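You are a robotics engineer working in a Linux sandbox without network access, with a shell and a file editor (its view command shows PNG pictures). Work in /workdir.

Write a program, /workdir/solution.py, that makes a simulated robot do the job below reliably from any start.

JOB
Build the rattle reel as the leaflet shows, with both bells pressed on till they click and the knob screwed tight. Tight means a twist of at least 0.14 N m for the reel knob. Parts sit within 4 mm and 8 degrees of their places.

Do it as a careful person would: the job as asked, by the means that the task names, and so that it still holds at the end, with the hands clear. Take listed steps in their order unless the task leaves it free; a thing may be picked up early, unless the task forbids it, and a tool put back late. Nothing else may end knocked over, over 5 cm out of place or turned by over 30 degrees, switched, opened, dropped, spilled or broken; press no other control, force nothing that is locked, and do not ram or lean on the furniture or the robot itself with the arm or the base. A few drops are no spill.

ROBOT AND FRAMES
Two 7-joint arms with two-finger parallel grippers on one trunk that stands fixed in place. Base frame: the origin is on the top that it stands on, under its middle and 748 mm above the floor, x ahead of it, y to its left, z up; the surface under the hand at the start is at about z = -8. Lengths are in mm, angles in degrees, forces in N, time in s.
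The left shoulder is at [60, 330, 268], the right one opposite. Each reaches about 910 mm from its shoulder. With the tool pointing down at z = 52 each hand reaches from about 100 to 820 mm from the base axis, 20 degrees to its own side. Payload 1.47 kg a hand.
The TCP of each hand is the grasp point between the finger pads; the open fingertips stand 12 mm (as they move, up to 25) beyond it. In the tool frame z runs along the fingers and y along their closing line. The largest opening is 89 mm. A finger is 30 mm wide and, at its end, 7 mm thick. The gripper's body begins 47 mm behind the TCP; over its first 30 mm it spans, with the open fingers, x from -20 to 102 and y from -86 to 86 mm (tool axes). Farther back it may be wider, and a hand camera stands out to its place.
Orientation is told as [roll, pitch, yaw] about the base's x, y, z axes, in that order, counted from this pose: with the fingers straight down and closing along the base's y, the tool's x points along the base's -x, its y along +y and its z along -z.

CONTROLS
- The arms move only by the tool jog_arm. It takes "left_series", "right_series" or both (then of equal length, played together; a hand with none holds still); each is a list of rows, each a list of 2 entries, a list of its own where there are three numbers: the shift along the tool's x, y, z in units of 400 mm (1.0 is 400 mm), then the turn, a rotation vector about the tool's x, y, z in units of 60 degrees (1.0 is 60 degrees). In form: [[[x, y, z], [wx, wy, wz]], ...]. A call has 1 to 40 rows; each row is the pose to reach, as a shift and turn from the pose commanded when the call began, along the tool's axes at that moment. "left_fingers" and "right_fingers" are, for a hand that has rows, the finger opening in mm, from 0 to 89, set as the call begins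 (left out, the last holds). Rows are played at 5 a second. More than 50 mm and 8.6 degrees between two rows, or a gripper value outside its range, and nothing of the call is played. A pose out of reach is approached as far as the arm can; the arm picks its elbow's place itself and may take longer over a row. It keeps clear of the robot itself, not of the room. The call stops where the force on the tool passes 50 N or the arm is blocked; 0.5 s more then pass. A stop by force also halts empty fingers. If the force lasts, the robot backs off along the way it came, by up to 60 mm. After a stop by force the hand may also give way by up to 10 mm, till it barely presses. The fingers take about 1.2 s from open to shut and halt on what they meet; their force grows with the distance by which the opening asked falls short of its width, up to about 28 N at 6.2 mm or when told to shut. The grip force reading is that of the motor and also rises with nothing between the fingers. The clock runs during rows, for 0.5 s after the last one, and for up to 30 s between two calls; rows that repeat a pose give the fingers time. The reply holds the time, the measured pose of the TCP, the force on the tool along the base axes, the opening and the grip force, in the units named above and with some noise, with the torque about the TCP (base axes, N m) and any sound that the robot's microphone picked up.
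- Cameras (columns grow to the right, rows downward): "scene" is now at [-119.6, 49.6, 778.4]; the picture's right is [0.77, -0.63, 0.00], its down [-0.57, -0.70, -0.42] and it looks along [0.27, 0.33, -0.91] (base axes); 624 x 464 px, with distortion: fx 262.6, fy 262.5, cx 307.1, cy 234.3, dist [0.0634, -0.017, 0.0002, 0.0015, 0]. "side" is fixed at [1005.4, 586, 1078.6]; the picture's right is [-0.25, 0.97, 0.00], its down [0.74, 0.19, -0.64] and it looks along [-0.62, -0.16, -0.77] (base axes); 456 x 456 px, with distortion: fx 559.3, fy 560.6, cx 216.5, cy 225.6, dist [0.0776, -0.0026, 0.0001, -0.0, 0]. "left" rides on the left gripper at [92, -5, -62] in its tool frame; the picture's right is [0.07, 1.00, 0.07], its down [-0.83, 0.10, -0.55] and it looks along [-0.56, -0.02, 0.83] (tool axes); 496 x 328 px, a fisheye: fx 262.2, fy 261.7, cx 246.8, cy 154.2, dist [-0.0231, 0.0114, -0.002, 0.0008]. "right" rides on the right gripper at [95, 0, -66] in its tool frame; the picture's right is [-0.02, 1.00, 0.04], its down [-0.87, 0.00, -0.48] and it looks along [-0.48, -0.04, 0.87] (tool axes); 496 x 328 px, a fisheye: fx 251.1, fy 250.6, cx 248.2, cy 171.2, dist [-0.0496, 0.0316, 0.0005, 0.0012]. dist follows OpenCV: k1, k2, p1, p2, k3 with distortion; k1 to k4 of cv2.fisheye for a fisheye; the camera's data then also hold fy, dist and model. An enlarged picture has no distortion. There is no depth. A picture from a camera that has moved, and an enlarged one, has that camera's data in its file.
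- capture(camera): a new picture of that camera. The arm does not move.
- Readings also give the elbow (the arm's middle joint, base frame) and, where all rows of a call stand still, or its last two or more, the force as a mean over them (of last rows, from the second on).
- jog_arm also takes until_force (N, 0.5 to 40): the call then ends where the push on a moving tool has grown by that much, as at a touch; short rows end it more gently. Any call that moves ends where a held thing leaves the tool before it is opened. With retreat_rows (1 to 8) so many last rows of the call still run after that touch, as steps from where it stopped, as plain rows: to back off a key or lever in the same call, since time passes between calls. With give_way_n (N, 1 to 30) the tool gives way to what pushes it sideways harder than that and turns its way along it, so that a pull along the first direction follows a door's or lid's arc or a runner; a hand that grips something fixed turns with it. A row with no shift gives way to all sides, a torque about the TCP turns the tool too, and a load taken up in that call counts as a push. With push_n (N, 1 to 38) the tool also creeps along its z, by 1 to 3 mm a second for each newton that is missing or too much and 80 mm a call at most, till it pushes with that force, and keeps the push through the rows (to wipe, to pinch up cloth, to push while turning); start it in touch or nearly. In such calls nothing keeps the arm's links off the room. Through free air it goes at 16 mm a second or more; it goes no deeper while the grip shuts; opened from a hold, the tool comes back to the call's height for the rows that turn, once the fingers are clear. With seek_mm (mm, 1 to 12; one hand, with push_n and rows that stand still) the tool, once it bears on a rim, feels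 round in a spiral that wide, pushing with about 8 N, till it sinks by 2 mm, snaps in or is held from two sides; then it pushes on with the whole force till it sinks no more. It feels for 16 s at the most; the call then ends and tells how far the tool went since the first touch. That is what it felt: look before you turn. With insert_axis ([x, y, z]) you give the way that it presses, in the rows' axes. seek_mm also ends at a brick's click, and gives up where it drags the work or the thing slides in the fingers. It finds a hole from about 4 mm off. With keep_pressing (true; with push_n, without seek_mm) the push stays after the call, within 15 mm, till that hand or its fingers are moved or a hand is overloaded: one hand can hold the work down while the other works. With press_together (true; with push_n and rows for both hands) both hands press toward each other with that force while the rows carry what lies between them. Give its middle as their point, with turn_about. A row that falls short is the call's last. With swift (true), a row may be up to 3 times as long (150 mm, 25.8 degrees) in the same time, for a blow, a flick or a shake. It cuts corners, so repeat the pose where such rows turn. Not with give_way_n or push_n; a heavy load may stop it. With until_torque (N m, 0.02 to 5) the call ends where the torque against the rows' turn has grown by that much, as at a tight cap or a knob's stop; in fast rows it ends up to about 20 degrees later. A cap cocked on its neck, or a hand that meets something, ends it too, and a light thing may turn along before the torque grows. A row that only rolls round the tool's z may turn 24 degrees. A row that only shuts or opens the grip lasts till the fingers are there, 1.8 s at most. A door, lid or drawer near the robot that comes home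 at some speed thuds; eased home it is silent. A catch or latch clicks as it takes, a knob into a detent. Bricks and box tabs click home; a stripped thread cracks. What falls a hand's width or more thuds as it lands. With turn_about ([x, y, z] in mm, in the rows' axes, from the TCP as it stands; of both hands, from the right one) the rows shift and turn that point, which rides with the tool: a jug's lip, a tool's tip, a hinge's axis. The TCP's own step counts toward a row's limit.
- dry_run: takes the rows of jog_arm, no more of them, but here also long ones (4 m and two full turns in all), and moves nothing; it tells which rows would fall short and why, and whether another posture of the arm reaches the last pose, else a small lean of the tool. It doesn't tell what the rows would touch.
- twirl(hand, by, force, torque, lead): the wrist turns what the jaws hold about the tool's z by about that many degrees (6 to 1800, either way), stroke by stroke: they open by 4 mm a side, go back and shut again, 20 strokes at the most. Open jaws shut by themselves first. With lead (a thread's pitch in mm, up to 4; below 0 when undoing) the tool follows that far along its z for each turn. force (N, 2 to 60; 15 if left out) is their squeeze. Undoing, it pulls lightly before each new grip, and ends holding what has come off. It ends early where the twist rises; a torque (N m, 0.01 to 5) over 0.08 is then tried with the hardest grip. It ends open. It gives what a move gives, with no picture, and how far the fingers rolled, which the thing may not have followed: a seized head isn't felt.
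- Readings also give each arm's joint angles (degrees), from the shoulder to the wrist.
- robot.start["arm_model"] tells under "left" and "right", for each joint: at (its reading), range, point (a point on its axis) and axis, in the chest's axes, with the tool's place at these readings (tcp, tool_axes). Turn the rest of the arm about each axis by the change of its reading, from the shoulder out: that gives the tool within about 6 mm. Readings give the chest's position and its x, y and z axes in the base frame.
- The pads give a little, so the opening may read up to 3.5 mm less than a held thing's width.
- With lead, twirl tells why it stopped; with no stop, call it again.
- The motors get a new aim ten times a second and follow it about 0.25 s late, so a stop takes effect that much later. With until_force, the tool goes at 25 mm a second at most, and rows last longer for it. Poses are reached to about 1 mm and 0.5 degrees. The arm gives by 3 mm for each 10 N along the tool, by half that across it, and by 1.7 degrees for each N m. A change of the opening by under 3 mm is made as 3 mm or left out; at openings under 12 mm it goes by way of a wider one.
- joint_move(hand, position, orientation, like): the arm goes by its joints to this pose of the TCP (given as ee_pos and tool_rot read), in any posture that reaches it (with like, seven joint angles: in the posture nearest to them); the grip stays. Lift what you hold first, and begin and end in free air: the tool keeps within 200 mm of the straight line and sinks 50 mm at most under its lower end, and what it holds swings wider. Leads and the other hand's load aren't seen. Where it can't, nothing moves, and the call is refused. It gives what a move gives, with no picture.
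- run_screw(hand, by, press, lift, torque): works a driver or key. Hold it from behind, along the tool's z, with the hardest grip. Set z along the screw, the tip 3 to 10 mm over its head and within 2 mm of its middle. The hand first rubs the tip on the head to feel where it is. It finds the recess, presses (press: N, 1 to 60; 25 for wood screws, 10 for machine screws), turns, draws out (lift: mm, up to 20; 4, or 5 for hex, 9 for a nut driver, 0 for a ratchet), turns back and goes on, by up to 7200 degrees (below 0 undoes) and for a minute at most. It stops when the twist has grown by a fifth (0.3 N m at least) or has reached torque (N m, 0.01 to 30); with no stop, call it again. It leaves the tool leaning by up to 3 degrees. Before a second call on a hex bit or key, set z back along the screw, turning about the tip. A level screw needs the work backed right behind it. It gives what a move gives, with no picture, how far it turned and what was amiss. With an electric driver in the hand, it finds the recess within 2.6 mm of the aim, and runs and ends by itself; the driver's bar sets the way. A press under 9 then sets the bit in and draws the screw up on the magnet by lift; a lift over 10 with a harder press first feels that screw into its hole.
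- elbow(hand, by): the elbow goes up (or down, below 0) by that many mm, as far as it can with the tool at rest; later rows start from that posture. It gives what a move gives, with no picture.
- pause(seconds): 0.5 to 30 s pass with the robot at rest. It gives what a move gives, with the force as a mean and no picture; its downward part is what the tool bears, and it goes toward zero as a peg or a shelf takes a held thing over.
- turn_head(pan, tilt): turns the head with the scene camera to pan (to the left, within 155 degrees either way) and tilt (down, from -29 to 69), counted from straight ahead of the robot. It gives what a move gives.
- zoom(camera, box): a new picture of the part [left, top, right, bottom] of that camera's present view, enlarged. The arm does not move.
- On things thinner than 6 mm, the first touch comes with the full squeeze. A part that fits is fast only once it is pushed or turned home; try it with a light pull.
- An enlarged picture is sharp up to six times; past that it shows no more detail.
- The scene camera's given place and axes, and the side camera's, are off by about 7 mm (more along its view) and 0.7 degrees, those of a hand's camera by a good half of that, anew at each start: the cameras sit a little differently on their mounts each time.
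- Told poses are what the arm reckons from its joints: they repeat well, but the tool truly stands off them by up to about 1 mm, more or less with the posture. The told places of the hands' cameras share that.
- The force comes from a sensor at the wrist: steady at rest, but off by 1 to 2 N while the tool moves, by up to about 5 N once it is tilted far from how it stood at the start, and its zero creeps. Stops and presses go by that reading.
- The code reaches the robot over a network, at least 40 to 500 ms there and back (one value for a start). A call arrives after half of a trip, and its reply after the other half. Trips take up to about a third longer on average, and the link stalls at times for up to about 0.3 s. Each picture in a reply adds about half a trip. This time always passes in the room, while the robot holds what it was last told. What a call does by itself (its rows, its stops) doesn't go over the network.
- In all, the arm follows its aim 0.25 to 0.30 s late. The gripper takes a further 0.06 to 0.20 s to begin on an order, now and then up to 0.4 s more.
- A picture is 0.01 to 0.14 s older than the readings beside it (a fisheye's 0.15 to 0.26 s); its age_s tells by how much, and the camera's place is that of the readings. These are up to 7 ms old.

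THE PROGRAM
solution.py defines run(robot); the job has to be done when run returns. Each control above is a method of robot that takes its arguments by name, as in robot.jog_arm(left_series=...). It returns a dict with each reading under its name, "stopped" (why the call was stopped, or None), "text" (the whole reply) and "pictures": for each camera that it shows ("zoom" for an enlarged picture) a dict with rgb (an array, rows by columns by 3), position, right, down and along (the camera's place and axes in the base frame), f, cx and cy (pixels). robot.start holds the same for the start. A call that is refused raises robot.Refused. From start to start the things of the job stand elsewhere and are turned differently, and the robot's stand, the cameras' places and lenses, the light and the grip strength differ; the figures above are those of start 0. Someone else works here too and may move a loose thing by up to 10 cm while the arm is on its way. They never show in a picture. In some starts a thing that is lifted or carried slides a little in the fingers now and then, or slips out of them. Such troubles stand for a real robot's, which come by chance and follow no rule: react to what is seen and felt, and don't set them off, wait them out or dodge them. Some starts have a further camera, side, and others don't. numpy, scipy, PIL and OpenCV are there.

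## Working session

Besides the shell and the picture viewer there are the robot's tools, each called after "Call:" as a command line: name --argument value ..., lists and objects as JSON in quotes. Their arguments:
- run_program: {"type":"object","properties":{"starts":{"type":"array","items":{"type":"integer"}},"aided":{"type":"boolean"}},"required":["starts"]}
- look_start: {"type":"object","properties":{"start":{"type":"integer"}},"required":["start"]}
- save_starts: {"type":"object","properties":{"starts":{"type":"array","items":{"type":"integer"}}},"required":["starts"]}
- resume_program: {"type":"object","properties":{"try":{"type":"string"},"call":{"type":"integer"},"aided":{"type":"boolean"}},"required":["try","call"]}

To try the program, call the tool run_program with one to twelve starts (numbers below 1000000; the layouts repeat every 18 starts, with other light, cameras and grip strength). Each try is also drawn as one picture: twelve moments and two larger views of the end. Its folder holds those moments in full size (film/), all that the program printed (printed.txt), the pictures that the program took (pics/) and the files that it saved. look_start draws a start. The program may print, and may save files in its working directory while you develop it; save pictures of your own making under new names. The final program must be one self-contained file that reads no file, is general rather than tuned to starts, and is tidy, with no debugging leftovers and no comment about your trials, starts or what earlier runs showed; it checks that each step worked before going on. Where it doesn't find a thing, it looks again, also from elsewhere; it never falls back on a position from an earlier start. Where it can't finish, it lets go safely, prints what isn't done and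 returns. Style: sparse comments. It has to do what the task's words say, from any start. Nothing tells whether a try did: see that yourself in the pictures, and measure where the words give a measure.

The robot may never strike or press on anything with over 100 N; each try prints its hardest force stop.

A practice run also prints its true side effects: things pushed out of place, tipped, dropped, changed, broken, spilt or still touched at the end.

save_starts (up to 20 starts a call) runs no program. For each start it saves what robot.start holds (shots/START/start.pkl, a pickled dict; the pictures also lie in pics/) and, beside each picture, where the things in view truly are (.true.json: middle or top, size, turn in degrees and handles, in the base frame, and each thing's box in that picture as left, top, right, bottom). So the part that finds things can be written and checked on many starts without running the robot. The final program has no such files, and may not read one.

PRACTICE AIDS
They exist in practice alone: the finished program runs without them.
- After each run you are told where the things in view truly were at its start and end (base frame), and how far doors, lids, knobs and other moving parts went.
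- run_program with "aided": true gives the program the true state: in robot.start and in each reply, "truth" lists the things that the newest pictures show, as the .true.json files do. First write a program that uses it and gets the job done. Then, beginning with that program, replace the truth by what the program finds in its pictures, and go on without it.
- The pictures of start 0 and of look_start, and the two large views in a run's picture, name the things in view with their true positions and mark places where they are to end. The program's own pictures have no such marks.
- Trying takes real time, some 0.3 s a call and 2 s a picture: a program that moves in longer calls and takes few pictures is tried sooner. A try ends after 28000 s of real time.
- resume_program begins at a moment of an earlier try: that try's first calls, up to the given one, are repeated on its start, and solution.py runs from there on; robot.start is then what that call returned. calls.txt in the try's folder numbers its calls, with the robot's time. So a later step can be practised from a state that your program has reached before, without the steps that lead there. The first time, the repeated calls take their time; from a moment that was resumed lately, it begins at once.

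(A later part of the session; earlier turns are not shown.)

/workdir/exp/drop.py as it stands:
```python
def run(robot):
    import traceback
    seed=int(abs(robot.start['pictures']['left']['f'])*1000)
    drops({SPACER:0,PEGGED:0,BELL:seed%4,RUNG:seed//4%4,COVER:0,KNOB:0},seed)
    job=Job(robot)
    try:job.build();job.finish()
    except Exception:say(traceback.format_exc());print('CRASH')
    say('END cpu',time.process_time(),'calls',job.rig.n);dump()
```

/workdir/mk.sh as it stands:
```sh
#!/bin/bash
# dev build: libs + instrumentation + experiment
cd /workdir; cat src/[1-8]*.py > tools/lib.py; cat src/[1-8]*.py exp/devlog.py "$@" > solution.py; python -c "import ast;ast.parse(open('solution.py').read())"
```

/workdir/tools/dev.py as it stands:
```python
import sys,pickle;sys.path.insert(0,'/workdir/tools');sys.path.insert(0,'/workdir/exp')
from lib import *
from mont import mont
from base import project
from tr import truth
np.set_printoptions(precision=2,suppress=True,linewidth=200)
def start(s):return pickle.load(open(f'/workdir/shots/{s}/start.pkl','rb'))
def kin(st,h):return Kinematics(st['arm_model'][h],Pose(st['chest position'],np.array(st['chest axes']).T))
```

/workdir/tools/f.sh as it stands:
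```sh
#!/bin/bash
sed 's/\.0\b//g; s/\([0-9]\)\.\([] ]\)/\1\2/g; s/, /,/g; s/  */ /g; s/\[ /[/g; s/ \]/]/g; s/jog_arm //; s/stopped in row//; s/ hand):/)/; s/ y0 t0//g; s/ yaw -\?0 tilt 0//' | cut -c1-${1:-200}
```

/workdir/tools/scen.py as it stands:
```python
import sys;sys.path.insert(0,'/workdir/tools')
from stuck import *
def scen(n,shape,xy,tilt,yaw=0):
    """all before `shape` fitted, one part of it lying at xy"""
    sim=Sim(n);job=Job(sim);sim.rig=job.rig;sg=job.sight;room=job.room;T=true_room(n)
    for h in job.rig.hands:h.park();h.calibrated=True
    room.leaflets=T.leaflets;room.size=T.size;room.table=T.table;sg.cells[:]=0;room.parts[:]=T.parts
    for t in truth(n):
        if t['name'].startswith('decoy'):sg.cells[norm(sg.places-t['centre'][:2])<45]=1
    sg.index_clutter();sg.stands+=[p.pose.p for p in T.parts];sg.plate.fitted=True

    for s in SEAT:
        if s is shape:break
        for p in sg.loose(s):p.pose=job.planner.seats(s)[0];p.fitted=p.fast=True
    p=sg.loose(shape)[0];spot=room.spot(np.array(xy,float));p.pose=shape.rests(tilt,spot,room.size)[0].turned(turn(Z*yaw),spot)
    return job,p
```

View /workdir/runs/021_start65/film.png

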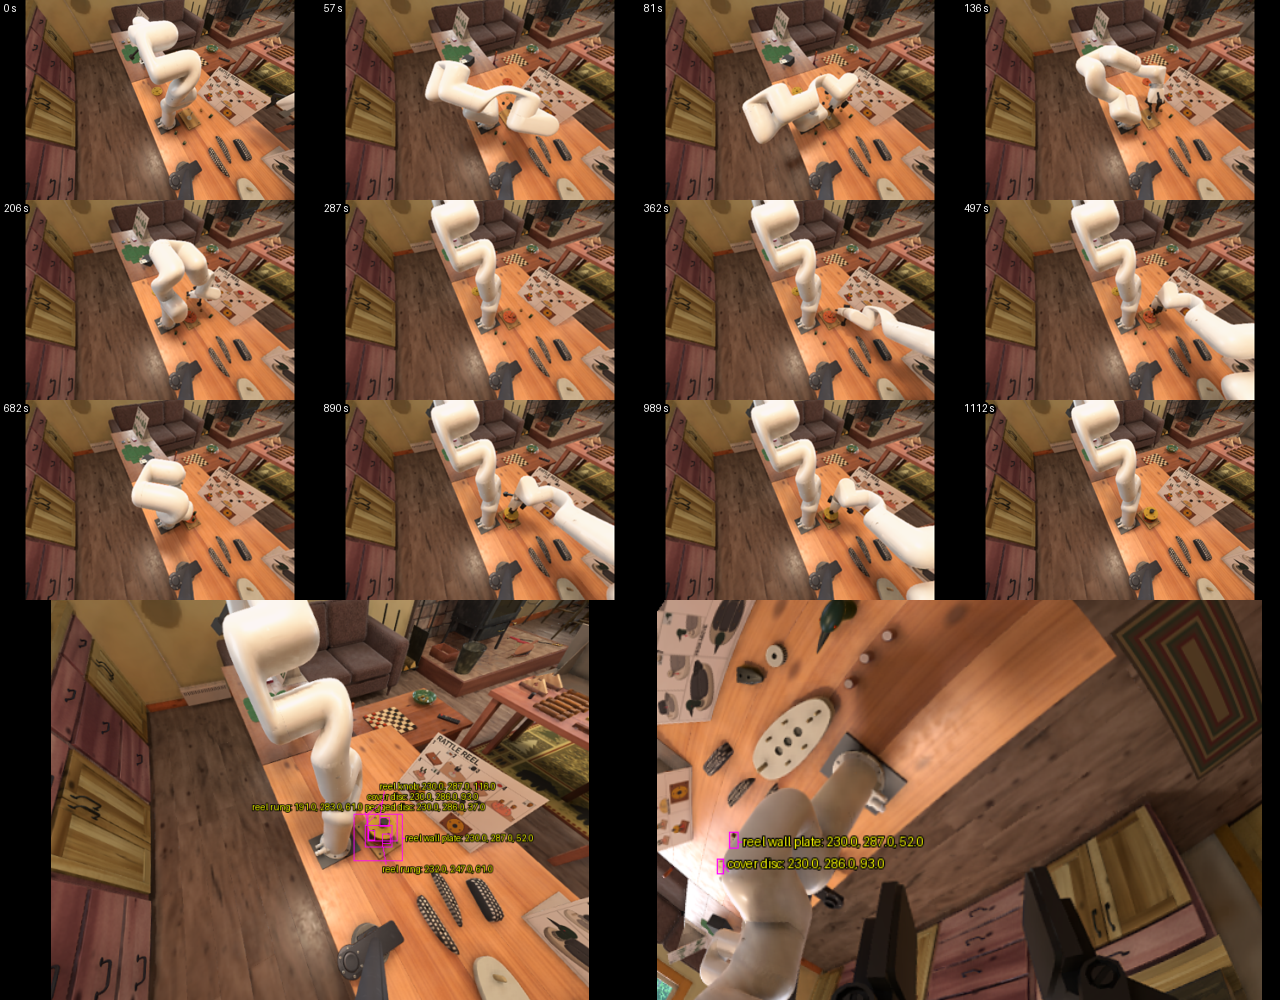

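```bash
cd /workdir && grep -B5 -A5 "fingers met" runs/021_start65/out.txt | cut -c1-330; grep -B8 -A8 "slide False" runs/021_start68/out.txt | tools/f.sh 200
```

```text
[550] reel v 63 [232.4 281.1  -8.3] yaw 90.2 tilt 0.1 wa0.79 re0.72  ERR[0.2 0.1 0.4] y0 t0  ERR[ 0.2  0.1 -0.6] y-0 t0
[550] seated v 63 rung 0.83 dz -0.9  ERR[ 0.2 -0.4 -0.3] y0 t0
[557] inspect v 64 rung [ 71.2 223.5  -8.3] yaw 0.0 tilt 0.0 moved [-2.6 -0.9] ru0.88  ERR[ 0.2  0.5 -0.2] y0 t0
[557] PICK rung lay right cost 12.0 lean 28 [ 38.  30.  46. 114.  10.  39. -89.] call 301
[565] inspect v 65 rung [ 71.1 223.3  -8.3] yaw 0.0 tilt 0.0 moved [-0.  -0.2] ru0.85  ERR[ 0.1  0.3 -0.2] y0 t0
[570] >>> Setback: the fingers met something at the rung call 307
[572] PICK rung lay right cost 12.1 lean -25 [ 39.  24.  46. 123.   9.  27. 112.] call 308
[584] inspect v 66 rung [ 70.5 223.5  -8.3] yaw 0.0 tilt 0.0 moved [-0.7  0.1] ru0.87  ERR[-0.5  0.5 -0.2] y0 t0
[593] load v 67 rung shift [-0.1 -0.2 -0. ] turn [-0.   0.   0.2] 0.77 17.9 prior  ERR[0.  0.7 0.2] y0 t0 now  ERR[0.  0.7 0.2] y0 t0
[600] load v 68 rung shift [ 0.2  0.2 -0.3] turn [ 0.  -0.1 -0. ] 0.80 17.9 prior  ERR[-0.6 -0.2  0. ] y0 t0 now  ERR[-0.6 -0.2  0. ] y0 t0
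[612] PICK rung fit right cost 3.7 lean 0 [ 55.  29.   0.  95.  -0.  55. 120.] call 326
[691] seated v 76 rung 0.82 dz -0.8 ERR[-0.9 1.6 -1]
[694] PICK cover disc fit right cost 2.3 lean 0 [62 55 -0 55 0 70 24] call 374
[698] inspect v 77 cover disc [386.3 282.2 -10.5] yaw 38.5 tilt 0 moved [-1.7 -0.2] co0.69 ERR[-1.7 0.2 -0.3]
[708] load v 78 cove shift [1.4 -1 -2.4] turn [0.1 0.4 0.1] 0.70 24.3 prior ERR[-1 0.2 0.3] now ERR[-1 0.2 0.3]
[713] load v 79 cove shift [1.4 -1.2 -1.9] turn [-0.2 0.5 -0.1] 0.68 24.3 prior ERR[-0.6 0.1 0.4] y1 t0 now ERR[-0.6 0.1 0.4] y1 t0
[713] reel v 80 [345 -51.7 -10.7] yaw 7.6 tilt 0.1 wa0.85 re0.75 ERR[1.1 0.4 -0.1] y1 t0 ERR[1.2 0.8 -0.4]
[731] #397 {'until_force': 6}  8 (right) touch [345.2,-50.7,120.4] F [0.1,-0.4,0.5] T [0.04,0.05,0]
[748] #398 {'push_n': 8,'seek_mm': 3} the right tool went since the first touch: [0.7,-2.5,-0.4] [346.1,-53.1,119.2] F [1.9,0.3,7.6] T [0.08,0.19,0.01]
[748] slide False [1 -1.62 7.55] F [1.9 0.3 7.6] call 398 [45 -4 -1 142 1 42 128]
[752] load v 81 cove shift [1.5 -1.1 -1.9] turn [-0.8 -0.9 6.1] 0.68 24 prior ERR[-0.9 0.3 -0.2] y7 t2 CHANGED now ERR[-1 0.1 0.2] y1 t2
[752] reel v 82 [344.9 -56 -10.5] yaw 8 tilt 0.1 wa0.88 re0.74 ERR[1 0.1 0.1] ERR[1.8 0.8 -0.7] y1 t0
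[769] slide True [0.09 -0.16 -0.77] F [0.4 0.1 -0.2] call 410 [43 -4 1 142 -2 41 122]
[775] reel v 83 [345.2 -56.1 -10.6] yaw 8 tilt 0.1 wa0.84 re0.74 ERR[1.3 1 -0.1] ERR[1.5 0.5 -0.5] y1 t0
[775] seated v 83 cover disc 0.73 dz 1.3 ERR[1 0.5 -0.2]
[778] PICK knob fit right cost 1.2 lean 0 [73 -5 -0 147 -0 38 88] call 415
[781] inspect v 84 knob [171.3 29.2 -10.5] moved [0.7 0.8] kn0.63 ERR[-0.7 1.2 -1.3]
[791] load v 85 knob shift [-0.5 -0.6 -0.1] turn [-0 -1.2 -0] 0.67 29.7 prior ERR[-0.7 -0.2 1.3] now ERR[-0.7 -0.2 1.3]
```

```bash
cd /workdir && ./mk.sh exp/drop.py
```

```text
(no output)
```

Call:
run_program --starts '[108,110,111,112,113,43,44]' --aided true

```text
start 108: the program ran to its end; ended at 1694 s after 605 calls; force stops 0; side effects: reel bell0 on the floor; picture: runs/022_start108/film.png
truly, at the start (base frame, mm): reel wall plate middle [259.0, 419.0, 54.0], turned -178.0 degrees; axle spacer middle [378.0, 450.0, -1.0], turned 127.0 degrees; pegged disc middle [363.0, 659.0, 7.0], turned -179.0 degrees; reel rung middle [453.0, 270.0, 22.0], turned 128.0 degrees; reel rung middle [248.0, 205.0, 22.0], turned -108.0 degrees; reel rung middle [151.0, 99.0, 22.0], turned 101.0 degrees; reel rung middle [385.0, 173.0, 22.0], turned 15.0 degrees; cover disc middle [89.0, 562.0, 5.0], turned -13.0 degrees; sleigh bell middle [424.0, 106.0, 2.0], turned 6.0 degrees; sleigh bell middle [38.0, 103.0, 2.0], turned 34.0 degrees; reel knob middle [404.0, 266.0, 2.0], turned 28.0 degrees; decoy back middle [410.0, -79.0, 16.0], turned -95.0 degrees; reel leaflet middle [585.0, 377.0, 128.0], turned -85.0 degrees; decoy wing middle [329.0, -107.0, 4.0], turned -91.0 degrees; decoy wing middle [225.0, -50.0, 4.0], turned -136.0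 degrees; decoy tail middle [438.0, -281.0, 5.0], turned -136.0 degrees
truly, at the end (base frame, mm): reel wall plate middle [293.0, 439.0, 54.0], turned -178.0 degrees; axle spacer middle [293.0, 438.0, 17.0], turned -95.0 degrees; pegged disc middle [293.0, 438.0, 38.0], turned 179.0 degrees; reel rung middle [453.0, 270.0, 22.0], turned 128.0 degrees; reel rung middle [248.0, 205.0, 22.0], turned -108.0 degrees; reel rung middle [151.0, 99.0, 22.0], turned 101.0 degrees; reel rung middle [385.0, 173.0, 22.0], turned 15.0 degrees; cover disc middle [89.0, 562.0, 5.0], turned -13.0 degrees; sleigh bell middle [1987.0, -604.0, -738.0], turned -134.0 degrees; sleigh bell middle [316.0, 461.0, 46.0], turned -56.0 degrees; reel knob middle [404.0, 266.0, 2.0], turned 28.0 degrees
truly, parts that move: mailer right inner wall turns from 90 (shut) to 0 (open) degrees: -0 at the start, -0 to -0 on the way, -0 at the end
Setback: the spacer is not in the fingers
Setback: the pegged disc is not in the fingers
Setback: the bell is not in the fingers
Setback: the bell is not where it seemed to be
Setback: the bell is not where it seemed to be
Setback: the bell is not where it seemed to be
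Setback: no bell is to be seen
Setback: no bell is to be seen
Setback: the bell is not where it seemed to be
Setback: no bell is to be seen
Setback: the bell is not where it seemed to be
Setback: the bell is not where it seemed to be
Setback: the bell is not where it seemed to be
Setback: no bell is to be seen
Setback: no bell is to be seen
Setback: the bell is not where it seemed to be
Setback: the bell is not where it seemed to be
Setback: the bell is not where it seemed to be
Setback: the bell is not where it seemed to be
Setback: the bell is not where it seemed to be
Setback: the bell is not where it seemed to be
Not done: bell, rung, cover disc, knob

start 110: the program ran to its end; ended at 617 s after 269 calls; force stops 0; side effects: none; picture: runs/022_start110/film.png
truly, at the start (base frame, mm): reel wall plate middle [276.0, -40.0, 58.0], turned -94.0 degrees; axle spacer middle [183.0, 120.0, 3.0], turned -139.0 degrees; pegged disc middle [407.0, 141.0, 11.0], turned -38.0 degrees; reel rung middle [310.0, -320.0, 26.0], turned 119.0 degrees; reel rung middle [139.0, -50.0, 26.0], turned 1.0 degrees; reel rung middle [474.0, -63.0, 26.0], turned 3.0 degrees; reel rung middle [419.0, -91.0, 26.0], turned 100.0 degrees; cover disc middle [227.0, 214.0, 9.0], turned -74.0 degrees; sleigh bell middle [453.0, -288.0, 6.0], turned 141.0 degrees; sleigh bell middle [293.0, -174.0, 6.0], turned -44.0 degrees; reel knob middle [432.0, 35.0, 6.0], turned -133.0 degrees; reel leaflet middle [624.0, -135.0, 119.0], turned -87.0 degrees; decoy wing middle [325.0, -520.0, 7.0], turned -127.0 degrees; decoy wing middle [239.0, -502.0, 7.0], turned -116.0 degrees; decoy back middle [461.0, -547.0, 19.0], turned -132.0 degrees
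truly, at the end (base frame, mm): reel wall plate middle [274.0, -40.0, 58.0], turned -94.0 degrees; axle spacer middle [275.0, -40.0, 20.0], turned -134.0 degrees; pegged disc middle [275.0, -40.0, 42.0], turned -94.0 degrees; reel rung middle [310.0, -320.0, 26.0], turned 119.0 degrees; reel rung middle [139.0, -50.0, 26.0], turned 1.0 degrees; reel rung middle [474.0, -63.0, 26.0], turned 3.0 degrees; reel rung middle [419.0, -91.0, 26.0], turned 100.0 degrees; cover disc middle [227.0, 214.0, 9.0], turned -74.0 degrees; sleigh bell middle [698.0, -336.0, 6.0], turned 41.0 degrees; sleigh bell middle [253.0, -16.0, 50.0], turned -49.0 degrees; reel knob middle [432.0, 35.0, 6.0], turned -133.0 degrees
Setback: the spacer is not in the fingers
Setback: the pegged disc is not in the fingers
Setback: the bell is not where it seemed to be
Setback: the bell is not in the fingers
Setback: no hand gets at the bell
Setback: no hand gets at the bell
Setback: no hand gets at the bell
Setback: no hand gets at the bell
Setback: no hand gets at the bell
Setback: no hand gets at the bell
Setback: no hand gets at the bell
Setback: no hand gets at the bell
Setback: no hand gets at the bell
Setback: no hand gets at the bell
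Setback: no hand gets at the bell
Setback: no hand gets at the bell
Setback: no hand gets at the bell
Setback: no hand gets at the bell
Setback: no hand gets at the bell
Setback: no hand gets at the bell
Setback: no hand gets at the bell
Not done: bell, rung, cover disc, knob

start 111: the program ran to its end; ended at 595 s after 261 calls; force stops 0; side effects: none; picture: runs/022_start111/film.png
truly, at the start (base frame, mm): reel wall plate middle [267.0, 55.0, 54.0], turned -24.0 degrees; axle spacer middle [88.0, -51.0, 0.0], turned -63.0 degrees; pegged disc middle [282.0, 227.0, 8.0], turned -73.0 degrees; reel rung middle [107.0, -230.0, 23.0], turned 66.0 degrees; reel rung middle [440.0, -214.0, 23.0], turned 9.0 degrees; reel rung middle [350.0, -91.0, 23.0], turned -138.0 degrees; reel rung middle [224.0, -95.0, 23.0], turned -54.0 degrees; cover disc middle [440.0, 393.0, 6.0], turned -68.0 degrees; sleigh bell middle [457.0, 85.0, 3.0], turned -16.0 degrees; sleigh bell middle [157.0, 285.0, 3.0], turned -38.0 degrees; reel knob middle [62.0, -150.0, 3.0], turned -23.0 degrees; reel leaflet middle [594.0, 63.0, 121.0], turned -91.0 degrees; decoy back middle [377.0, -348.0, 14.0], turned -109.0 degrees; decoy wing middle [258.0, -358.0, 6.0], turned -126.0 degrees; decoy wing middle [197.0, -329.0, 6.0], turned -122.0 degrees
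truly, at the end (base frame, mm): reel wall plate middle [267.0, 54.0, 54.0], turned -24.0 degrees; axle spacer middle [266.0, 54.0, 17.0], turned -36.0 degrees; pegged disc middle [266.0, 54.0, 39.0], turned -27.0 degrees; reel rung middle [107.0, -230.0, 23.0], turned 66.0 degrees; reel rung middle [440.0, -214.0, 23.0], turned 9.0 degrees; reel rung middle [350.0, -91.0, 23.0], turned -138.0 degrees; reel rung middle [224.0, -95.0, 23.0], turned -54.0 degrees; cover disc middle [440.0, 393.0, 6.0], turned -68.0 degrees; sleigh bell middle [296.0, 64.0, 47.0], turned -139.0 degrees; sleigh bell middle [151.0, 290.0, 3.0], turned -109.0 degrees; reel knob middle [62.0, -150.0, 3.0], turned -23.0 degrees
Setback: the spacer is not in the fingers
Setback: the pegged disc lies otherwise than it seemed
Setback: the pegged disc is not in the fingers
Setback: the bell is not in the fingers
Setback: no hand gets at the bell
Setback: no hand gets at the bell
Setback: no hand gets at the bell
Setback: no hand gets at the bell
Setback: no hand gets at the bell
Setback: no hand gets at the bell
Setback: no hand gets at the bell
Setback: no hand gets at the bell
Setback: no hand gets at the bell
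Setback: no hand gets at the bell
Setback: no hand gets at the bell
Setback: no hand gets at the bell
Setback: no hand gets at the bell
Setback: no hand gets at the bell
Setback: no hand gets at the bell
Setback: no hand gets at the bell
Setback: no hand gets at the bell
Not done: bell, rung, cover disc, knob

start 112: the program ran to its end; ended at 1419 s after 438 calls; force stops 0; side effects: none; picture: runs/022_start112/film.png
truly, at the start (base frame, mm): reel wall plate middle [246.0, -28.0, 61.0], turned -89.0 degrees; axle spacer middle [4.0, 83.0, 6.0], turned -22.0 degrees; pegged disc middle [152.0, 196.0, 14.0], turned -89.0 degrees; reel rung middle [337.0, -77.0, 29.0], turned 70.0 degrees; reel rung middle [331.0, -122.0, 29.0], turned -54.0 degrees; reel rung middle [346.0, -204.0, 29.0], turned 151.0 degrees; reel rung middle [231.0, -218.0, 29.0], turned 143.0 degrees; cover disc middle [333.0, 330.0, 12.0], turned 67.0 degrees; sleigh bell middle [194.0, -308.0, 9.0], turned -89.0 degrees; sleigh bell middle [141.0, -197.0, 9.0], turned 109.0 degrees; reel knob middle [71.0, -72.0, 9.0], turned 163.0 degrees; reel leaflet middle [528.0, -23.0, 137.0], turned -86.0 degrees; decoy back middle [371.0, -522.0, 21.0], turned -84.0 degrees; decoy wing middle [277.0, -443.0, 11.0], turned -80.0 degrees; decoy leaflet middle [570.0, -701.0, 137.0], turned -86.0 degrees; decoy tail middle [409.0, -743.0, 11.0], turned -84.0 degrees
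truly, at the end (base frame, mm): reel wall plate middle [246.0, -29.0, 61.0], turned -89.0 degrees; axle spacer middle [246.0, -30.0, 24.0], turned 1.0 degrees; pegged disc middle [247.0, -30.0, 45.0], turned -95.0 degrees; reel rung middle [337.0, -77.0, 29.0], turned 70.0 degrees; reel rung middle [331.0, -122.0, 29.0], turned -54.0 degrees; reel rung middle [346.0, -204.0, 29.0], turned 151.0 degrees; reel rung middle [231.0, -218.0, 29.0], turned 143.0 degrees; cover disc middle [333.0, 330.0, 12.0], turned 67.0 degrees; sleigh bell middle [225.0, -5.0, 54.0], turned 175.0 degrees; sleigh bell middle [193.0, 309.0, 11.0], turned 61.0 degrees; reel knob middle [71.0, -72.0, 9.0], turned 163.0 degrees
truly, parts that move: lever nutcracker lever turns from 0 (shut) to 75 (open) degrees: 0 at the start, 0 to 0 on the way, 0 at the end; mailer right lid wing turns from 90 (shut) to 0 (open) degrees: 0 at the start, 0 to 0 on the way, 0 at the end
Setback: the spacer is not in the fingers
Setback: the pegged disc is not in the fingers
Setback: the bell is not in the fingers
Setback: the fingers met something at the bell
Setback: the bell is not where it seemed to be
Setback: the bell is not in the fingers
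Setback: the bell is not where it seemed to be
Setback: the fingers met something at the bell
Setback: the fingers met something at the bell
Setback: the bell is not where it seemed to be
Setback: the bell is not where it seemed to be
Setback: the bell is not where it seemed to be
Setback: the bell is not where it seemed to be
Setback: the bell is not where it seemed to be
Setback: the bell is not where it seemed to be
Setback: the bell is not where it seemed to be
Setback: the bell is not where it seemed to be
Setback: the bell is not where it seemed to be
Setback: the bell is not where it seemed to be
Setback: the bell is not where it seemed to be
Setback: the bell is not where it seemed to be
Not done: bell, rung, cover disc, knob

start 113: the program ran to its end; ended at 1781 s after 832 calls; force stops 0; side effects: none; picture: runs/022_start113/film.png
truly, at the start (base frame, mm): reel wall plate middle [258.0, 56.0, 61.0], turned -93.0 degrees; axle spacer middle [448.0, -202.0, 5.0], turned -95.0 degrees; pegged disc middle [301.0, 373.0, 13.0], turned -60.0 degrees; reel rung middle [423.0, -34.0, 28.0], turned -79.0 degrees; reel rung middle [63.0, -176.0, 28.0], turned 126.0 degrees; reel rung middle [251.0, -94.0, 28.0], turned 0.0 degrees; reel rung middle [353.0, 68.0, 28.0], turned 129.0 degrees; cover disc middle [36.0, 146.0, 11.0], turned 127.0 degrees; sleigh bell middle [311.0, 224.0, 8.0], turned -107.0 degrees; sleigh bell middle [392.0, -97.0, 8.0], turned 116.0 degrees; reel knob middle [154.0, 42.0, 8.0], turned 3.0 degrees; reel leaflet middle [574.0, 96.0, 128.0], turned -91.0 degrees
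truly, at the end (base frame, mm): reel wall plate middle [260.0, 54.0, 61.0], turned -92.0 degrees; axle spacer middle [260.0, 54.0, 23.0], turned 79.0 degrees; pegged disc middle [260.0, 55.0, 45.0], turned -91.0 degrees; reel rung middle [259.0, 15.0, 70.0], turned -10.0 degrees; reel rung middle [220.0, 56.0, 70.0], turned -132.0 degrees; reel rung middle [299.0, 53.0, 70.0], turned -34.0 degrees; reel rung middle [261.0, 95.0, 70.0], turned 28.0 degrees; cover disc middle [260.0, 55.0, 102.0], turned -91.0 degrees; sleigh bell middle [283.0, 31.0, 53.0], turned 31.0 degrees; sleigh bell middle [237.0, 79.0, 53.0], turned 108.0 degrees; reel knob middle [260.0, 54.0, 127.0], turned -106.0 degrees
Setback: the spacer is not in the fingers
Setback: the spacer is not where it seemed to be
Setback: the spacer is not where it seemed to be
Setback: the spacer lies otherwise than it seemed
Setback: the spacer lies otherwise than it seemed
Setback: the spacer lies otherwise than it seemed
Setback: the spacer lies otherwise than it seemed
Setback: the pegged disc is not in the fingers
Setback: the bell is not in the fingers
Setback: the bell lies otherwise than it seemed
Setback: the bell lies otherwise than it seemed
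Setback: the rung is not in the fingers
Setback: the cover disc is not in the fingers
Setback: the knob is not in the fingers
The reel is built: both bells clicked and the knob is tight.

start 43: the program ran to its end; ended at 1544 s after 677 calls; force stops 0; side effects: none; picture: runs/022_start43/film.png
truly, at the start (base frame, mm): reel wall plate middle [263.0, -63.0, 51.0], turned -75.0 degrees; axle spacer middle [396.0, -135.0, -1.0], turned 33.0 degrees; pegged disc middle [121.0, 204.0, 6.0], turned -82.0 degrees; reel rung middle [103.0, 99.0, 20.0], turned 44.0 degrees; reel rung middle [324.0, -201.0, 20.0], turned 21.0 degrees; reel rung middle [460.0, 81.0, 20.0], turned -41.0 degrees; reel rung middle [218.0, -273.0, 20.0], turned 143.0 degrees; cover disc middle [316.0, 325.0, 4.0], turned -92.0 degrees; sleigh bell middle [443.0, -79.0, 2.0], turned 96.0 degrees; sleigh bell middle [391.0, 213.0, 2.0], turned -147.0 degrees; reel knob middle [372.0, 67.0, 2.0], turned 149.0 degrees; reel leaflet middle [598.0, -37.0, 127.0], turned -93.0 degrees; decoy back middle [371.0, -461.0, 14.0], turned -114.0 degrees; decoy wing middle [279.0, -458.0, 4.0], turned -90.0 degrees
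truly, at the end (base frame, mm): reel wall plate middle [264.0, -61.0, 51.0], turned -68.0 degrees; axle spacer middle [263.0, -61.0, 15.0], turned -115.0 degrees; pegged disc middle [263.0, -61.0, 36.0], turned -67.0 degrees; reel rung middle [229.0, -75.0, 60.0], turned 159.0 degrees; reel rung middle [298.0, -46.0, 60.0], turned 117.0 degrees; reel rung middle [249.0, -26.0, 60.0], turned -151.0 degrees; reel rung middle [278.0, -95.0, 60.0], turned 106.0 degrees; cover disc middle [264.0, -61.0, 90.0], turned 113.0 degrees; sleigh bell middle [235.0, -49.0, 44.0], turned 55.0 degrees; sleigh bell middle [292.0, -72.0, 44.0], turned 82.0 degrees; reel knob middle [264.0, -61.0, 113.0], turned -48.0 degrees
Setback: the spacer is not in the fingers
Setback: the pegged disc is not in the fingers
Setback: the bell is not in the fingers
Setback: the rung is not in the fingers
Setback: the cover disc is not in the fingers
Setback: the knob is not in the fingers
Setback: the knob lies otherwise than it seemed
The reel is built: both bells clicked and the knob is tight.

start 44: the program ran to its end; ended at 3412 s after 822 calls; force stops 0; side effects: none; picture: runs/022_start44/film.png
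truly, at the start (base frame, mm): reel wall plate middle [259.0, -40.0, 57.0], turned -147.0 degrees; axle spacer middle [263.0, -143.0, 4.0], turned -15.0 degrees; pegged disc middle [115.0, 135.0, 11.0], turned 122.0 degrees; reel rung middle [206.0, -194.0, 26.0], turned 83.0 degrees; reel rung middle [395.0, -166.0, 26.0], turned 49.0 degrees; reel rung middle [392.0, -58.0, 26.0], turned 27.0 degrees; reel rung middle [362.0, -214.0, 26.0], turned 100.0 degrees; cover disc middle [327.0, 204.0, 9.0], turned -44.0 degrees; sleigh bell middle [327.0, 332.0, 7.0], turned 44.0 degrees; sleigh bell middle [419.0, -1.0, 7.0], turned -41.0 degrees; reel knob middle [487.0, -155.0, 7.0], turned 160.0 degrees; reel leaflet middle [591.0, 92.0, 125.0], turned -96.0 degrees; decoy wing middle [308.0, -378.0, 10.0], turned -101.0 degrees; decoy back middle [436.0, -438.0, 21.0], turned -134.0 degrees; decoy wing middle [208.0, -360.0, 10.0], turned -95.0 degrees
truly, at the end (base frame, mm): 
Setback: the spacer is not in the fingers
Setback: the pegged disc is not in the fingers
Setback: no pegged disc is to be seen
Setback: no pegged disc is to be seen
Setback: no pegged disc is to be seen
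Setback: no pegged disc is to be seen
Setback: no pegged disc is to be seen
Setback: no pegged disc is to be seen
Setback: no pegged disc is to be seen
Setback: no pegged disc is to be seen
Setback: no pegged disc is to be seen
Setback: no pegged disc is to be seen
Setback: no pegged disc is to be seen
Setback: no pegged disc is to be seen
Setback: no pegged disc is to be seen
Setback: no pegged disc is to be seen
Setback: no pegged disc is to be seen
Setback: no pegged disc is to be seen
Setback: no pegged disc is to be seen
Setback: no pegged disc is to be seen
Setback: no pegged disc is to be seen
Not done: pegged disc, bell, rung, cover disc, knob
```

```bash
cd /workdir; for r in 108 110 111 112 44; do echo == $r;  cat runs/022_start$r/out.txt | awk '/PICK/{p=$0} /DROP/{buf=p} {buf=buf"\n"$0} END{print buf}' | grep -v "^.\{4,8\}scan v\|POSTURE\|seek bell" | head -$([ $r = 112 ] && echo 32 || echo 8) | tools/f.sh 170; done
```

```text
== 108
[368] PICK bell lay left cost 15.7 lean -30 [25 24 -1 107 15 76 22] call 159
[391] DROP bell [429.9 147.8 159.7] yaw -95 tilt 80.1 call 169
[392] #170 {'left_fingers': 31.7} heard: thud [450.2,141.2,183.1] F [-0.5,-0.8,-0.1] T [0.11,-0.05,-0.03]
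[394] #171 {'left_fingers': 0} heard: thud,thud,thud,thud [450.2,141.2,183.1] F [-0.5,-0.9,-0.3] T [0.11,-0.04,-0.03]
[394] >>> Setback: the bell is not in the fingers call 171
[397] sought [(array([39.,103., 3]),94,1),(array([412.,260., 3]),75,0.7),(array([392.,169., 3]),94,0.65),(array([89.,510., 3]),94,0.54)] TRUE [([1987,-604,-738],94),([38,
[406] dismiss v 52 bell [412.2 272.9 -0.3] yaw -90.7 tilt 75 be0.29 ERR[374 157.5 1.1] y-125 t94
[409] sought [(array([39.,103., 3]),94,1),(array([390.,171., 3]),94,0.6)] TRUE [([1987,-604,-738],94),([38,103,2],94)]
== 110
[520] PICK bell lay right cost 12.6 lean -42 [6 -8 14 156 -80 34 -51] call 239
[544] DROP bell [465.7 -298.1 121.3] yaw -42.4 tilt 94.1 call 251
[545] #252 {'right_fingers': 32.4} heard: thud,thud [445.1,-280.9,138.9] F [0.4,0.6,-0.9] T [-0.11,-0.04,-0.06]
[547] >>> Setback: the bell is not in the fingers call 253
[552] sought [] TRUE [([698,-336,6],94),([253,-16,50],0)]
[581] inspect v 73 bell [708.2 -346.2 7.2] yaw -47.2 tilt 94 moved [0.6 -0.1] be0.62 ERR[1.3 -0.7 0.3] y-88 t94
[581] >>> Setback: no hand gets at the bell call 267
[581] >>> Setback: no hand gets at the bell call 267
== 111
[334] PICK bell lay right cost 15.6 lean 56 [62 36 3 103 72 57 -129] call 156
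[362] DROP bell [146.7 294.4 106.1] yaw 143.2 tilt 94 call 167
[363] #168 {'right_fingers': 32.1} heard: thud [169.7,277,122.9] F [0.5,-0.9,-0.5] T [0.11,0.1,-0.06]
[365] >>> Setback: the bell is not in the fingers call 169
[372] sought [(array([457., 85., 4]),94,1),(array([150.,290., 4]),75,0.76),(array([108.,-231., 4]),75,0.71)] TRUE [([457,85,3],94),([151,290,3],94)]
[382] inspect v 54 bell [141.7 297.8 4.4] yaw 141.2 tilt 94 moved [1.6 -0.6] be0.80 ERR[0.6 -0.2 0.5] y-110 t94
[382] PICK bell lay right cost 16.6 lean 0 [46 28 0 101 -0 50 -118] call 177
[412] inspect v 55 bell [444.6 88.3 4.4] yaw 164 tilt 94 moved [0.3 0.3] be0.81 ERR[-0.1 -0.2 0.5] y-180 t94
== 112
[451] PICK bell lay right cost 14.6 lean -30 [78 -28 3 165 -14 70 -21] call 156
[483] DROP bell [146.5 -53.1 254.8] yaw 95.6 tilt 74.3 call 169
[484] #170 {'right_fingers': 32.3} heard: thud,thud,thud [142.6,-35.5,280.1] F [-0.1,-0.3,-0.1] T [0.06,-0.02,0]
[486] >>> Setback: the bell is not in the fingers call 171
[491] search_reel v 54
[491] sought [(array([195.,-308., 9]),94,1),(array([194.,307., 10]),75,0.81)] TRUE [([194,-308,9],94),([193,309,11],138)]
[500] inspect v 55 bell [192.9 300.2 21] yaw -96.3 tilt 138 moved [-0.3 1.6] be0.77 ERR[0.8 -0 0.2] y-157 t138
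[500] PICK bell lay right cost 16.1 lean 28 [44 35 34 109 -43 17 23] call 177
[537] inspect v 56 bell [192.5 300.3 21] yaw -96.2 tilt 138 moved [-0.4 0.1] be0.82 ERR[0.5 0.1 0.2] y-157 t138
[544] >>> Setback: the fingers met something at the bell call 183
[546] PICK bell lay right cost 16.4 lean -25 [43 36 37 107 -41 23 -159] call 184
[584] dismiss v 57 bell [192.5 300.3 21] yaw -96.2 tilt 138 be0.80 ERR[0.5 0.1 0.2] y-157 t138
[590] sought [(array([195.,-308., 9]),94,1),(array([193.,310., 10]),75,0.75)] TRUE [([194,-308,9],94),([193,309,11],138)]
[590] >>> Setback: the bell is not where it seemed to be call 191
[600] inspect v 61 bell [193.6 300.2 21] yaw -96.6 tilt 138 moved [1.1 -1] be0.78 ERR[1.6 0 0.2] y-158 t138
[600] PICK bell lay right cost 18.4 lean -25 [6 -34 -0 168 2 71 4] call 193
[637] inspect v 62 bell [194.5 -294.8 10.4] yaw 91.1 tilt 94 moved [-0.6 0.5] be0.76 ERR[0.7 0.1 0.4] y-180 t94
[653] load v 63 bell shift [-0.1 0.6 0.3] turn [-0 -8.1 0.8] 0.79 26.9 prior ERR[0.5 -0.7 -0.7] y-180 t93 now ERR[0.5 -0.7 -0.7] y-180 t93
[662] load v 64 bell shift [-0.3 0.5 1.1] turn [-0.2 -16.7 2.7] 0.71 26.4 prior ERR[0.3 -0 -0.6] y-173 t91 now ERR[0.3 -0 -0.6] y-173 t91
[676] PICK bell lay right cost 10.5 lean -42 [65 50 1 66 13 104 19] call 214
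[691] inspect v 65 bell [200.8 133 10.4] yaw -136.2 tilt 94 moved [1.9 1.4] be0.78 ERR[1.3 1.1 0.4] y-97 t94
[702] load v 66 bell shift [-1.2 0.2 2.3] turn [-0 1 -0] 0.68 20.3 prior ERR[0.5 -0.8 -1] y-97 t94 now ERR[0.5 -0.8 -1] y-97 t94
[711] load v 67 bell shift [-1.7 -0.2 2.3] turn [-0 0.3 -0.2] 0.76 20.3 prior ERR[-0.7 -0 -0.8] now ERR[-0.7 -0 -0.8]
[716] #227 {'until_force': 5}  11 (right) the held thing left the tool [223.8,153.5,53.9] F [-1.7,-0.8,-0.4] T [0.06,-0.12,0.06]
[716] >>> Setback: the bell is not in the fingers call 227
[722] sought [(array([195.,309., 11]),138,1),(array([131.,200., 10]),75,0.9)] TRUE [([130,200,9],94),([193,309,11],138)]
[732] inspect v 71 bell [126.8 213.4 10.4] yaw 107.9 tilt 94 moved [0.3 0.8] be0.79 ERR[0.9 0.8 0.4] y-88 t94
[732] PICK bell lay right cost 15.6 lean -42 [83 11 -2 133 101 18 59] call 234
[754] inspect v 72 bell [126.6 213.3 10.4] yaw 107.5 tilt 94 moved [-0.4 -0.1] be0.77 ERR[0.5 0.7 0.4] y-88 t94
[766] load v 73 bell shift [-3.3 0.2 3.9] turn [0 -9.2 0.2] 0.71 20.3 prior ERR[-0.7 -0.5 0] y-88 t94 now ERR[-0.7 -0.5 0] y-88 t94
[769] REFUSED was refused: it found no way there; nothing moved [79 11 3 133 101 17 59] [40 -25 0 115 0 90 -136] [134 188 104] [324 -112 387]
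[769] REFUSED was refused: it found no way there; nothing moved [79 11 3 133 101 17 59] [53 -25 0 115 0 90 -71] [134 188 104] [267 -57 387]
== 44
[182] PICK pegged disc fit right cost 3.6 lean 38 [40 44 46 89 -8 89 -139] call 89
[207] DROP pegged disc [310.8 -44.3 200.7] yaw 60.3 tilt 10.9 call 100
[211] >>> Setback: the pegged disc is not in the fingers call 102
[212] seek pegged disc [310.9 -45.4 -1.9]
[275] search_reel v 33
[275] sought [] TRUE []
[440] search_reel v 54
[491] >>> Setback: no pegged disc is to be seen call 154
```

```bash
cd /workdir && sed -n '/^\[769\]/,$p' runs/022_start112/out.txt | grep "PICK\|dismiss\|>>>" | tail -14 | head -7| tools/f.sh 150; grep "scan v" runs/022_start44/out.txt | head -4 | cut -c1-20; grep -B3 "spacer lies oth\|bell lies oth\|spacer is not wh" runs/022_start113/out.txt | grep -v "scan v\|^--\|seek\|sought" | tools/f.sh 150; python tools/vw.py 3 420 022_start112:55,56,57 022_start44:28,29,31
```

```text
[1192] >>> Setback: the bell is not where it seemed to be call 376
[1205] dismiss v 126 bell [251 -751.9 10.4] yaw 106.3 tilt 94 be0.32 ERR[29.7 -759.5 -44.6]
[1209] >>> Setback: the bell is not where it seemed to be call 381
[1260] dismiss v 139 bell [274.1 -649.7 10.4] yaw -32.5 tilt 94 be0.10 ERR[37.9 -637.7 -44.6]
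[1264] >>> Setback: the bell is not where it seemed to be call 396
[1325] dismiss v 152 bell [356.7 542.9 10.4] yaw 108.1 tilt 94 be0.30 ERR[167.8 221.4 -1.6] y47 t138
[1328] >>> Setback: the bell is not where it seemed to be call 412
[16] scan v 0 wall[2
[84] scan v 13 cove[
[119] scan v 18 cove
[214] scan v 28 cove
[160] search_reel v 26
[160] >>> Setback: the spacer is not where it seemed to be call 69
[198] search_reel v 31
[198] >>> Setback: the spacer is not where it seemed to be call 77
[235] load v 34 spac shift [-1.3 0.4 1.4] turn [0 -0.3 -0.1] 0.78 24 prior ERR[1.3 -0.5 -1.9] y-135 t90 now ERR[1.3 -0.5 -1.9] y-135 t90
[247] PICK spacer lay left cost 11.6 lean -34 [54 48 1 70 27 84 47] call 94
[256] inspect v 35 spacer [302.2 -207.2 11.3] yaw 180 tilt 90 moved [2.4 -0.3] sp0.82 ERR[1.3 -0.1 1.3] y-90 t90
[256] >>> Setback: the spacer lies otherwise than it seemed call 97
[256] PICK spacer lay left cost 13.1 lean -29 [76 26 -0 107 -40 46 -77] call 97
[264] inspect v 36 spacer [286.1 -206.6 11.3] yaw 0.3 tilt 90 moved [-2.2 0.6] sp0.80 ERR[-0.9 0.4 1.3] y90 t90
[264] >>> Setback: the spacer lies otherwise than it seemed call 100
[264] PICK spacer lay left cost 12.3 lean 48 [49 59 3 55 33 98 -133] call 100
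[275] inspect v 37 spacer [300.9 -206.7 11.3] yaw -179.9 tilt 90 moved [0.9 -0.2] sp0.82 ERR[-0.1 0.2 1.3] y-90 t90
[275] >>> Setback: the spacer lies otherwise than it seemed call 104
[275] PICK spacer lay left cost 16.1 lean 54 [85 31 -1 107 -67 60 131] call 104
[288] inspect v 38 spacer [287.2 -206.7 11.3] yaw -0 tilt 90 moved [0.2 0] sp0.79 ERR[0.2 0.3 1.3] y90 t90
[288] >>> Setback: the spacer lies otherwise than it seemed call 108
[627] load v 73 bell shift [-1 1.1 1.6] turn [0 0.6 -0.4] 0.82 20.7 prior ERR[0.5 -0.5 -1] y179 t94 now ERR[0.5 -0.5 -1] y179 t94
[639] PICK bell lay right cost 10.6 lean -42 [16 10 -5 131 37 70 33] call 257
[650] inspect v 74 bell [357.9 -128.5 6.1] yaw -43.5 tilt 75 moved [2.3 -2.5] be0.65 ERR[1.2 -2.3 1.5] y32 t94
[650] >>> Setback: the bell lies otherwise than it seemed call 260
[650] PICK bell lay right cost 10 lean 40 [-26 11 39 132 28 65 -141] call 260
[664] inspect v 75 bell [356.4 -125.6 10.2] yaw 135.7 tilt 94 moved [-1.3 2.6] be0.77 ERR[-0.1 0.2 1.2] y-148 t94
[664] >>> Setback: the bell lies otherwise than it seemed call 263
```

View /tmp/a.png

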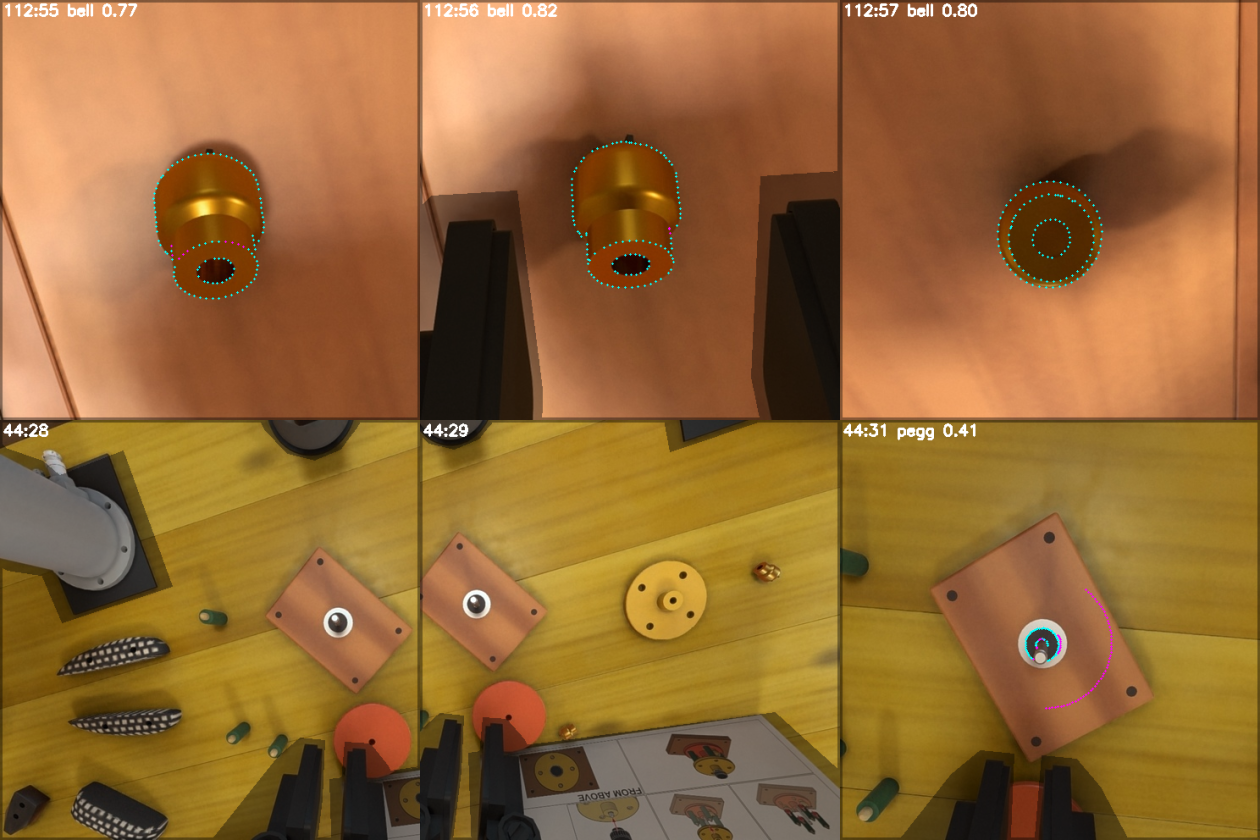

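```bash
cd /workdir && for d in runs/01[4-7]_* runs/021_*; do awk -v d=$d '/PICK/{p=$0} /load v/{l=$0} /left the tool|thud/{t=$0} /not in the fingers/{print d; print "  "p; print "  "l; print "  "t; print "  "$0; t=""; f=1; next} f&&/inspect|sought/{print "  "$0; f=0}' $d/out.txt; done | tools/f.sh 130; ls -d runs/01[4-7]_* runs/021_* | wc -l
```

```text
runs/014_start23
 [390] PICK bell lay left cost 11.2 lean -42 [63 63 -3 44 -18 111 -30] call 173
 [412] load v 46 bell shift [-0.4 0.1 1.2] turn [0.1 1 0.6] 0.73 19.4 prior ERR[-1.1 -0.4 -1.1] y-100 t94 now ERR[-1.1 -0.4 -1.1] 
 [414] #185 {}  5 (left) the held thing left the tool [391.1,-115.5,104.3] F [-0.8,0.2,-0.1] T [-0.06,-0.11,-0.08]
 [414] >>> Setback: the bell is not in the fingers
 [419] inspect v 47 bell [389.2 -95.7 -1.3] moved [-1.9 19.8] 0.42 0.38 0.23 0.30 ERR[0.2 -2.7 2.9] y-155 t75
runs/015_start38
 [293] PICK bell fit right cost 3.6 lean 0 [22 -4 -0 145 0 40 -113] call 165
 [285] load v 40 bell shift [-1 0.1 1] turn [0 0.2 0.3] 0.79 20.1 prior ERR[-1 0.5 0.7] now ERR[-1 0.5 0.7]
 
 [308] >>> Setback: the bell is not in the fingers
 [319] inspect v 46 bell [453.8 -229.4 -4.9] moved [1.1 -0.8] 0.64 0.32 0.36 0.21 ERR[0.8 -0.4 -0.8]
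runs/016_start38
 [590] PICK cover disc fit right cost 1.8 lean 0 [73 26 -0 102 0 51 -33] call 342
 [563] load v 65 rung shift [-0.3 0.3 0.6] turn [-0.2 0.4 0] 0.76 18.7 prior ERR[0.1 -0.1 -0.5] now ERR[0.1 -0.1 -0.5]
 
 [605] >>> Setback: the cover disc is not in the fingers
 [618] inspect v 73 cover disc [253.1 266.4 -4.2] yaw 11.9 tilt 0 moved [0.3 -0] co0.69 ERR[0.1 -0.6 -0.4] y-0 t0
runs/017_start37
 [250] PICK bell lay left cost 19 lean -30 [46 31 49 109 -38 82 -15] call 103
 [274] load v 35 bell shift [-1.2 0.4 2.8] turn [0 -0.2 0.5] 0.69 18.4 prior ERR[-0.3 1.3 -3.7] y175 t94 now ERR[-0.3 1.3 -3.7] y1
 [283] #117 joint_move {'hand': 'left'} stopped (left) the held thing left the tool [160.4,-100.9,110.2] F [-1.2,1,-2.2] T [0.09,0
 [283] >>> Setback: the bell is not in the fingers call 117
 [314] inspect v 40 bell [136.3 39.5 4.3] yaw 47.8 tilt 94 moved [-0.4 1.8] be0.75 ERR[-1.4 1 3.4] y-179 t94
runs/017_start45
 [570] PICK cover disc lay left cost 8.4 lean -25 [-25 -17 0 155 -2 67 -4] call 335
 [586] load v 79 cove shift [1.6 0.4 -1.7] turn [0.1 0.2 -0.1] 0.73 24.8 prior ERR[-0.8 0.1 0.2] y-0 t0 now ERR[-0.8 0.1 0.2] y-0 
 [588] #344 {}  5 (left) the held thing left the tool [253.2,426.5,107] F [-0.9,0.6,-0.7] T [-0.1,-0.04,0.04]
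 [588] >>> Setback: the cover disc is not in the fingers call 344
 [593] inspect v 80 cover disc [246.5 424.5 -7.5] yaw 30.6 tilt 0 moved [-6.7 -2] co0.73 ERR[-0.5 0.5 0.2] y-0 t0
runs/017_start52
 [226] PICK bell lay right cost 12.2 lean -42 [34 12 -3 133 78 35 57] call 119
 [249] load v 33 bell shift [-1.6 -0.2 2.1] turn [-0 -0 -0.5] 0.70 18.4 prior ERR[1.1 -0.9 -1.4] y173 t94 now ERR[1.1 -0.9 -1.4] y
 [251] #129 {}  5 (right) the held thing left the tool [447.4,-3,99.5] F [-0.4,-0.8,-1] T [0.2,-0.02,-0.03]
 [251] >>> Setback: the bell is not in the fingers call 129
 [255] inspect v 34 bell [451.6 27.7 6.2] yaw 85.9 tilt 94 moved [3.3 18.5] be0.77 ERR[2.7 -0.5 0.3] y179 t94
runs/021_start64
 [142] PICK pegged disc fit left cost 3.3 lean 38 [-21 2 -5 140 45 58 -136] call 66
 [159] load v 19 pegg shift [-0 0.6 -0.5] turn [0.1 -0 0.1] 0.76 23.5 prior ERR[0.1 -0.5 0.5] now ERR[0.1 -0.5 0.5]
 [161] #76 {}  5 (left) the held thing left the tool [435.2,385,107.1] F [-0.7,-0.6,0.7] T [0.11,-0.08,0.07]
 [161] >>> Setback: the pegged disc is not in the fingers call 76
 [164] sought [(array([436.,379., 5]),0,0.68)] TRUE [([436,380,5],0)]
28
```

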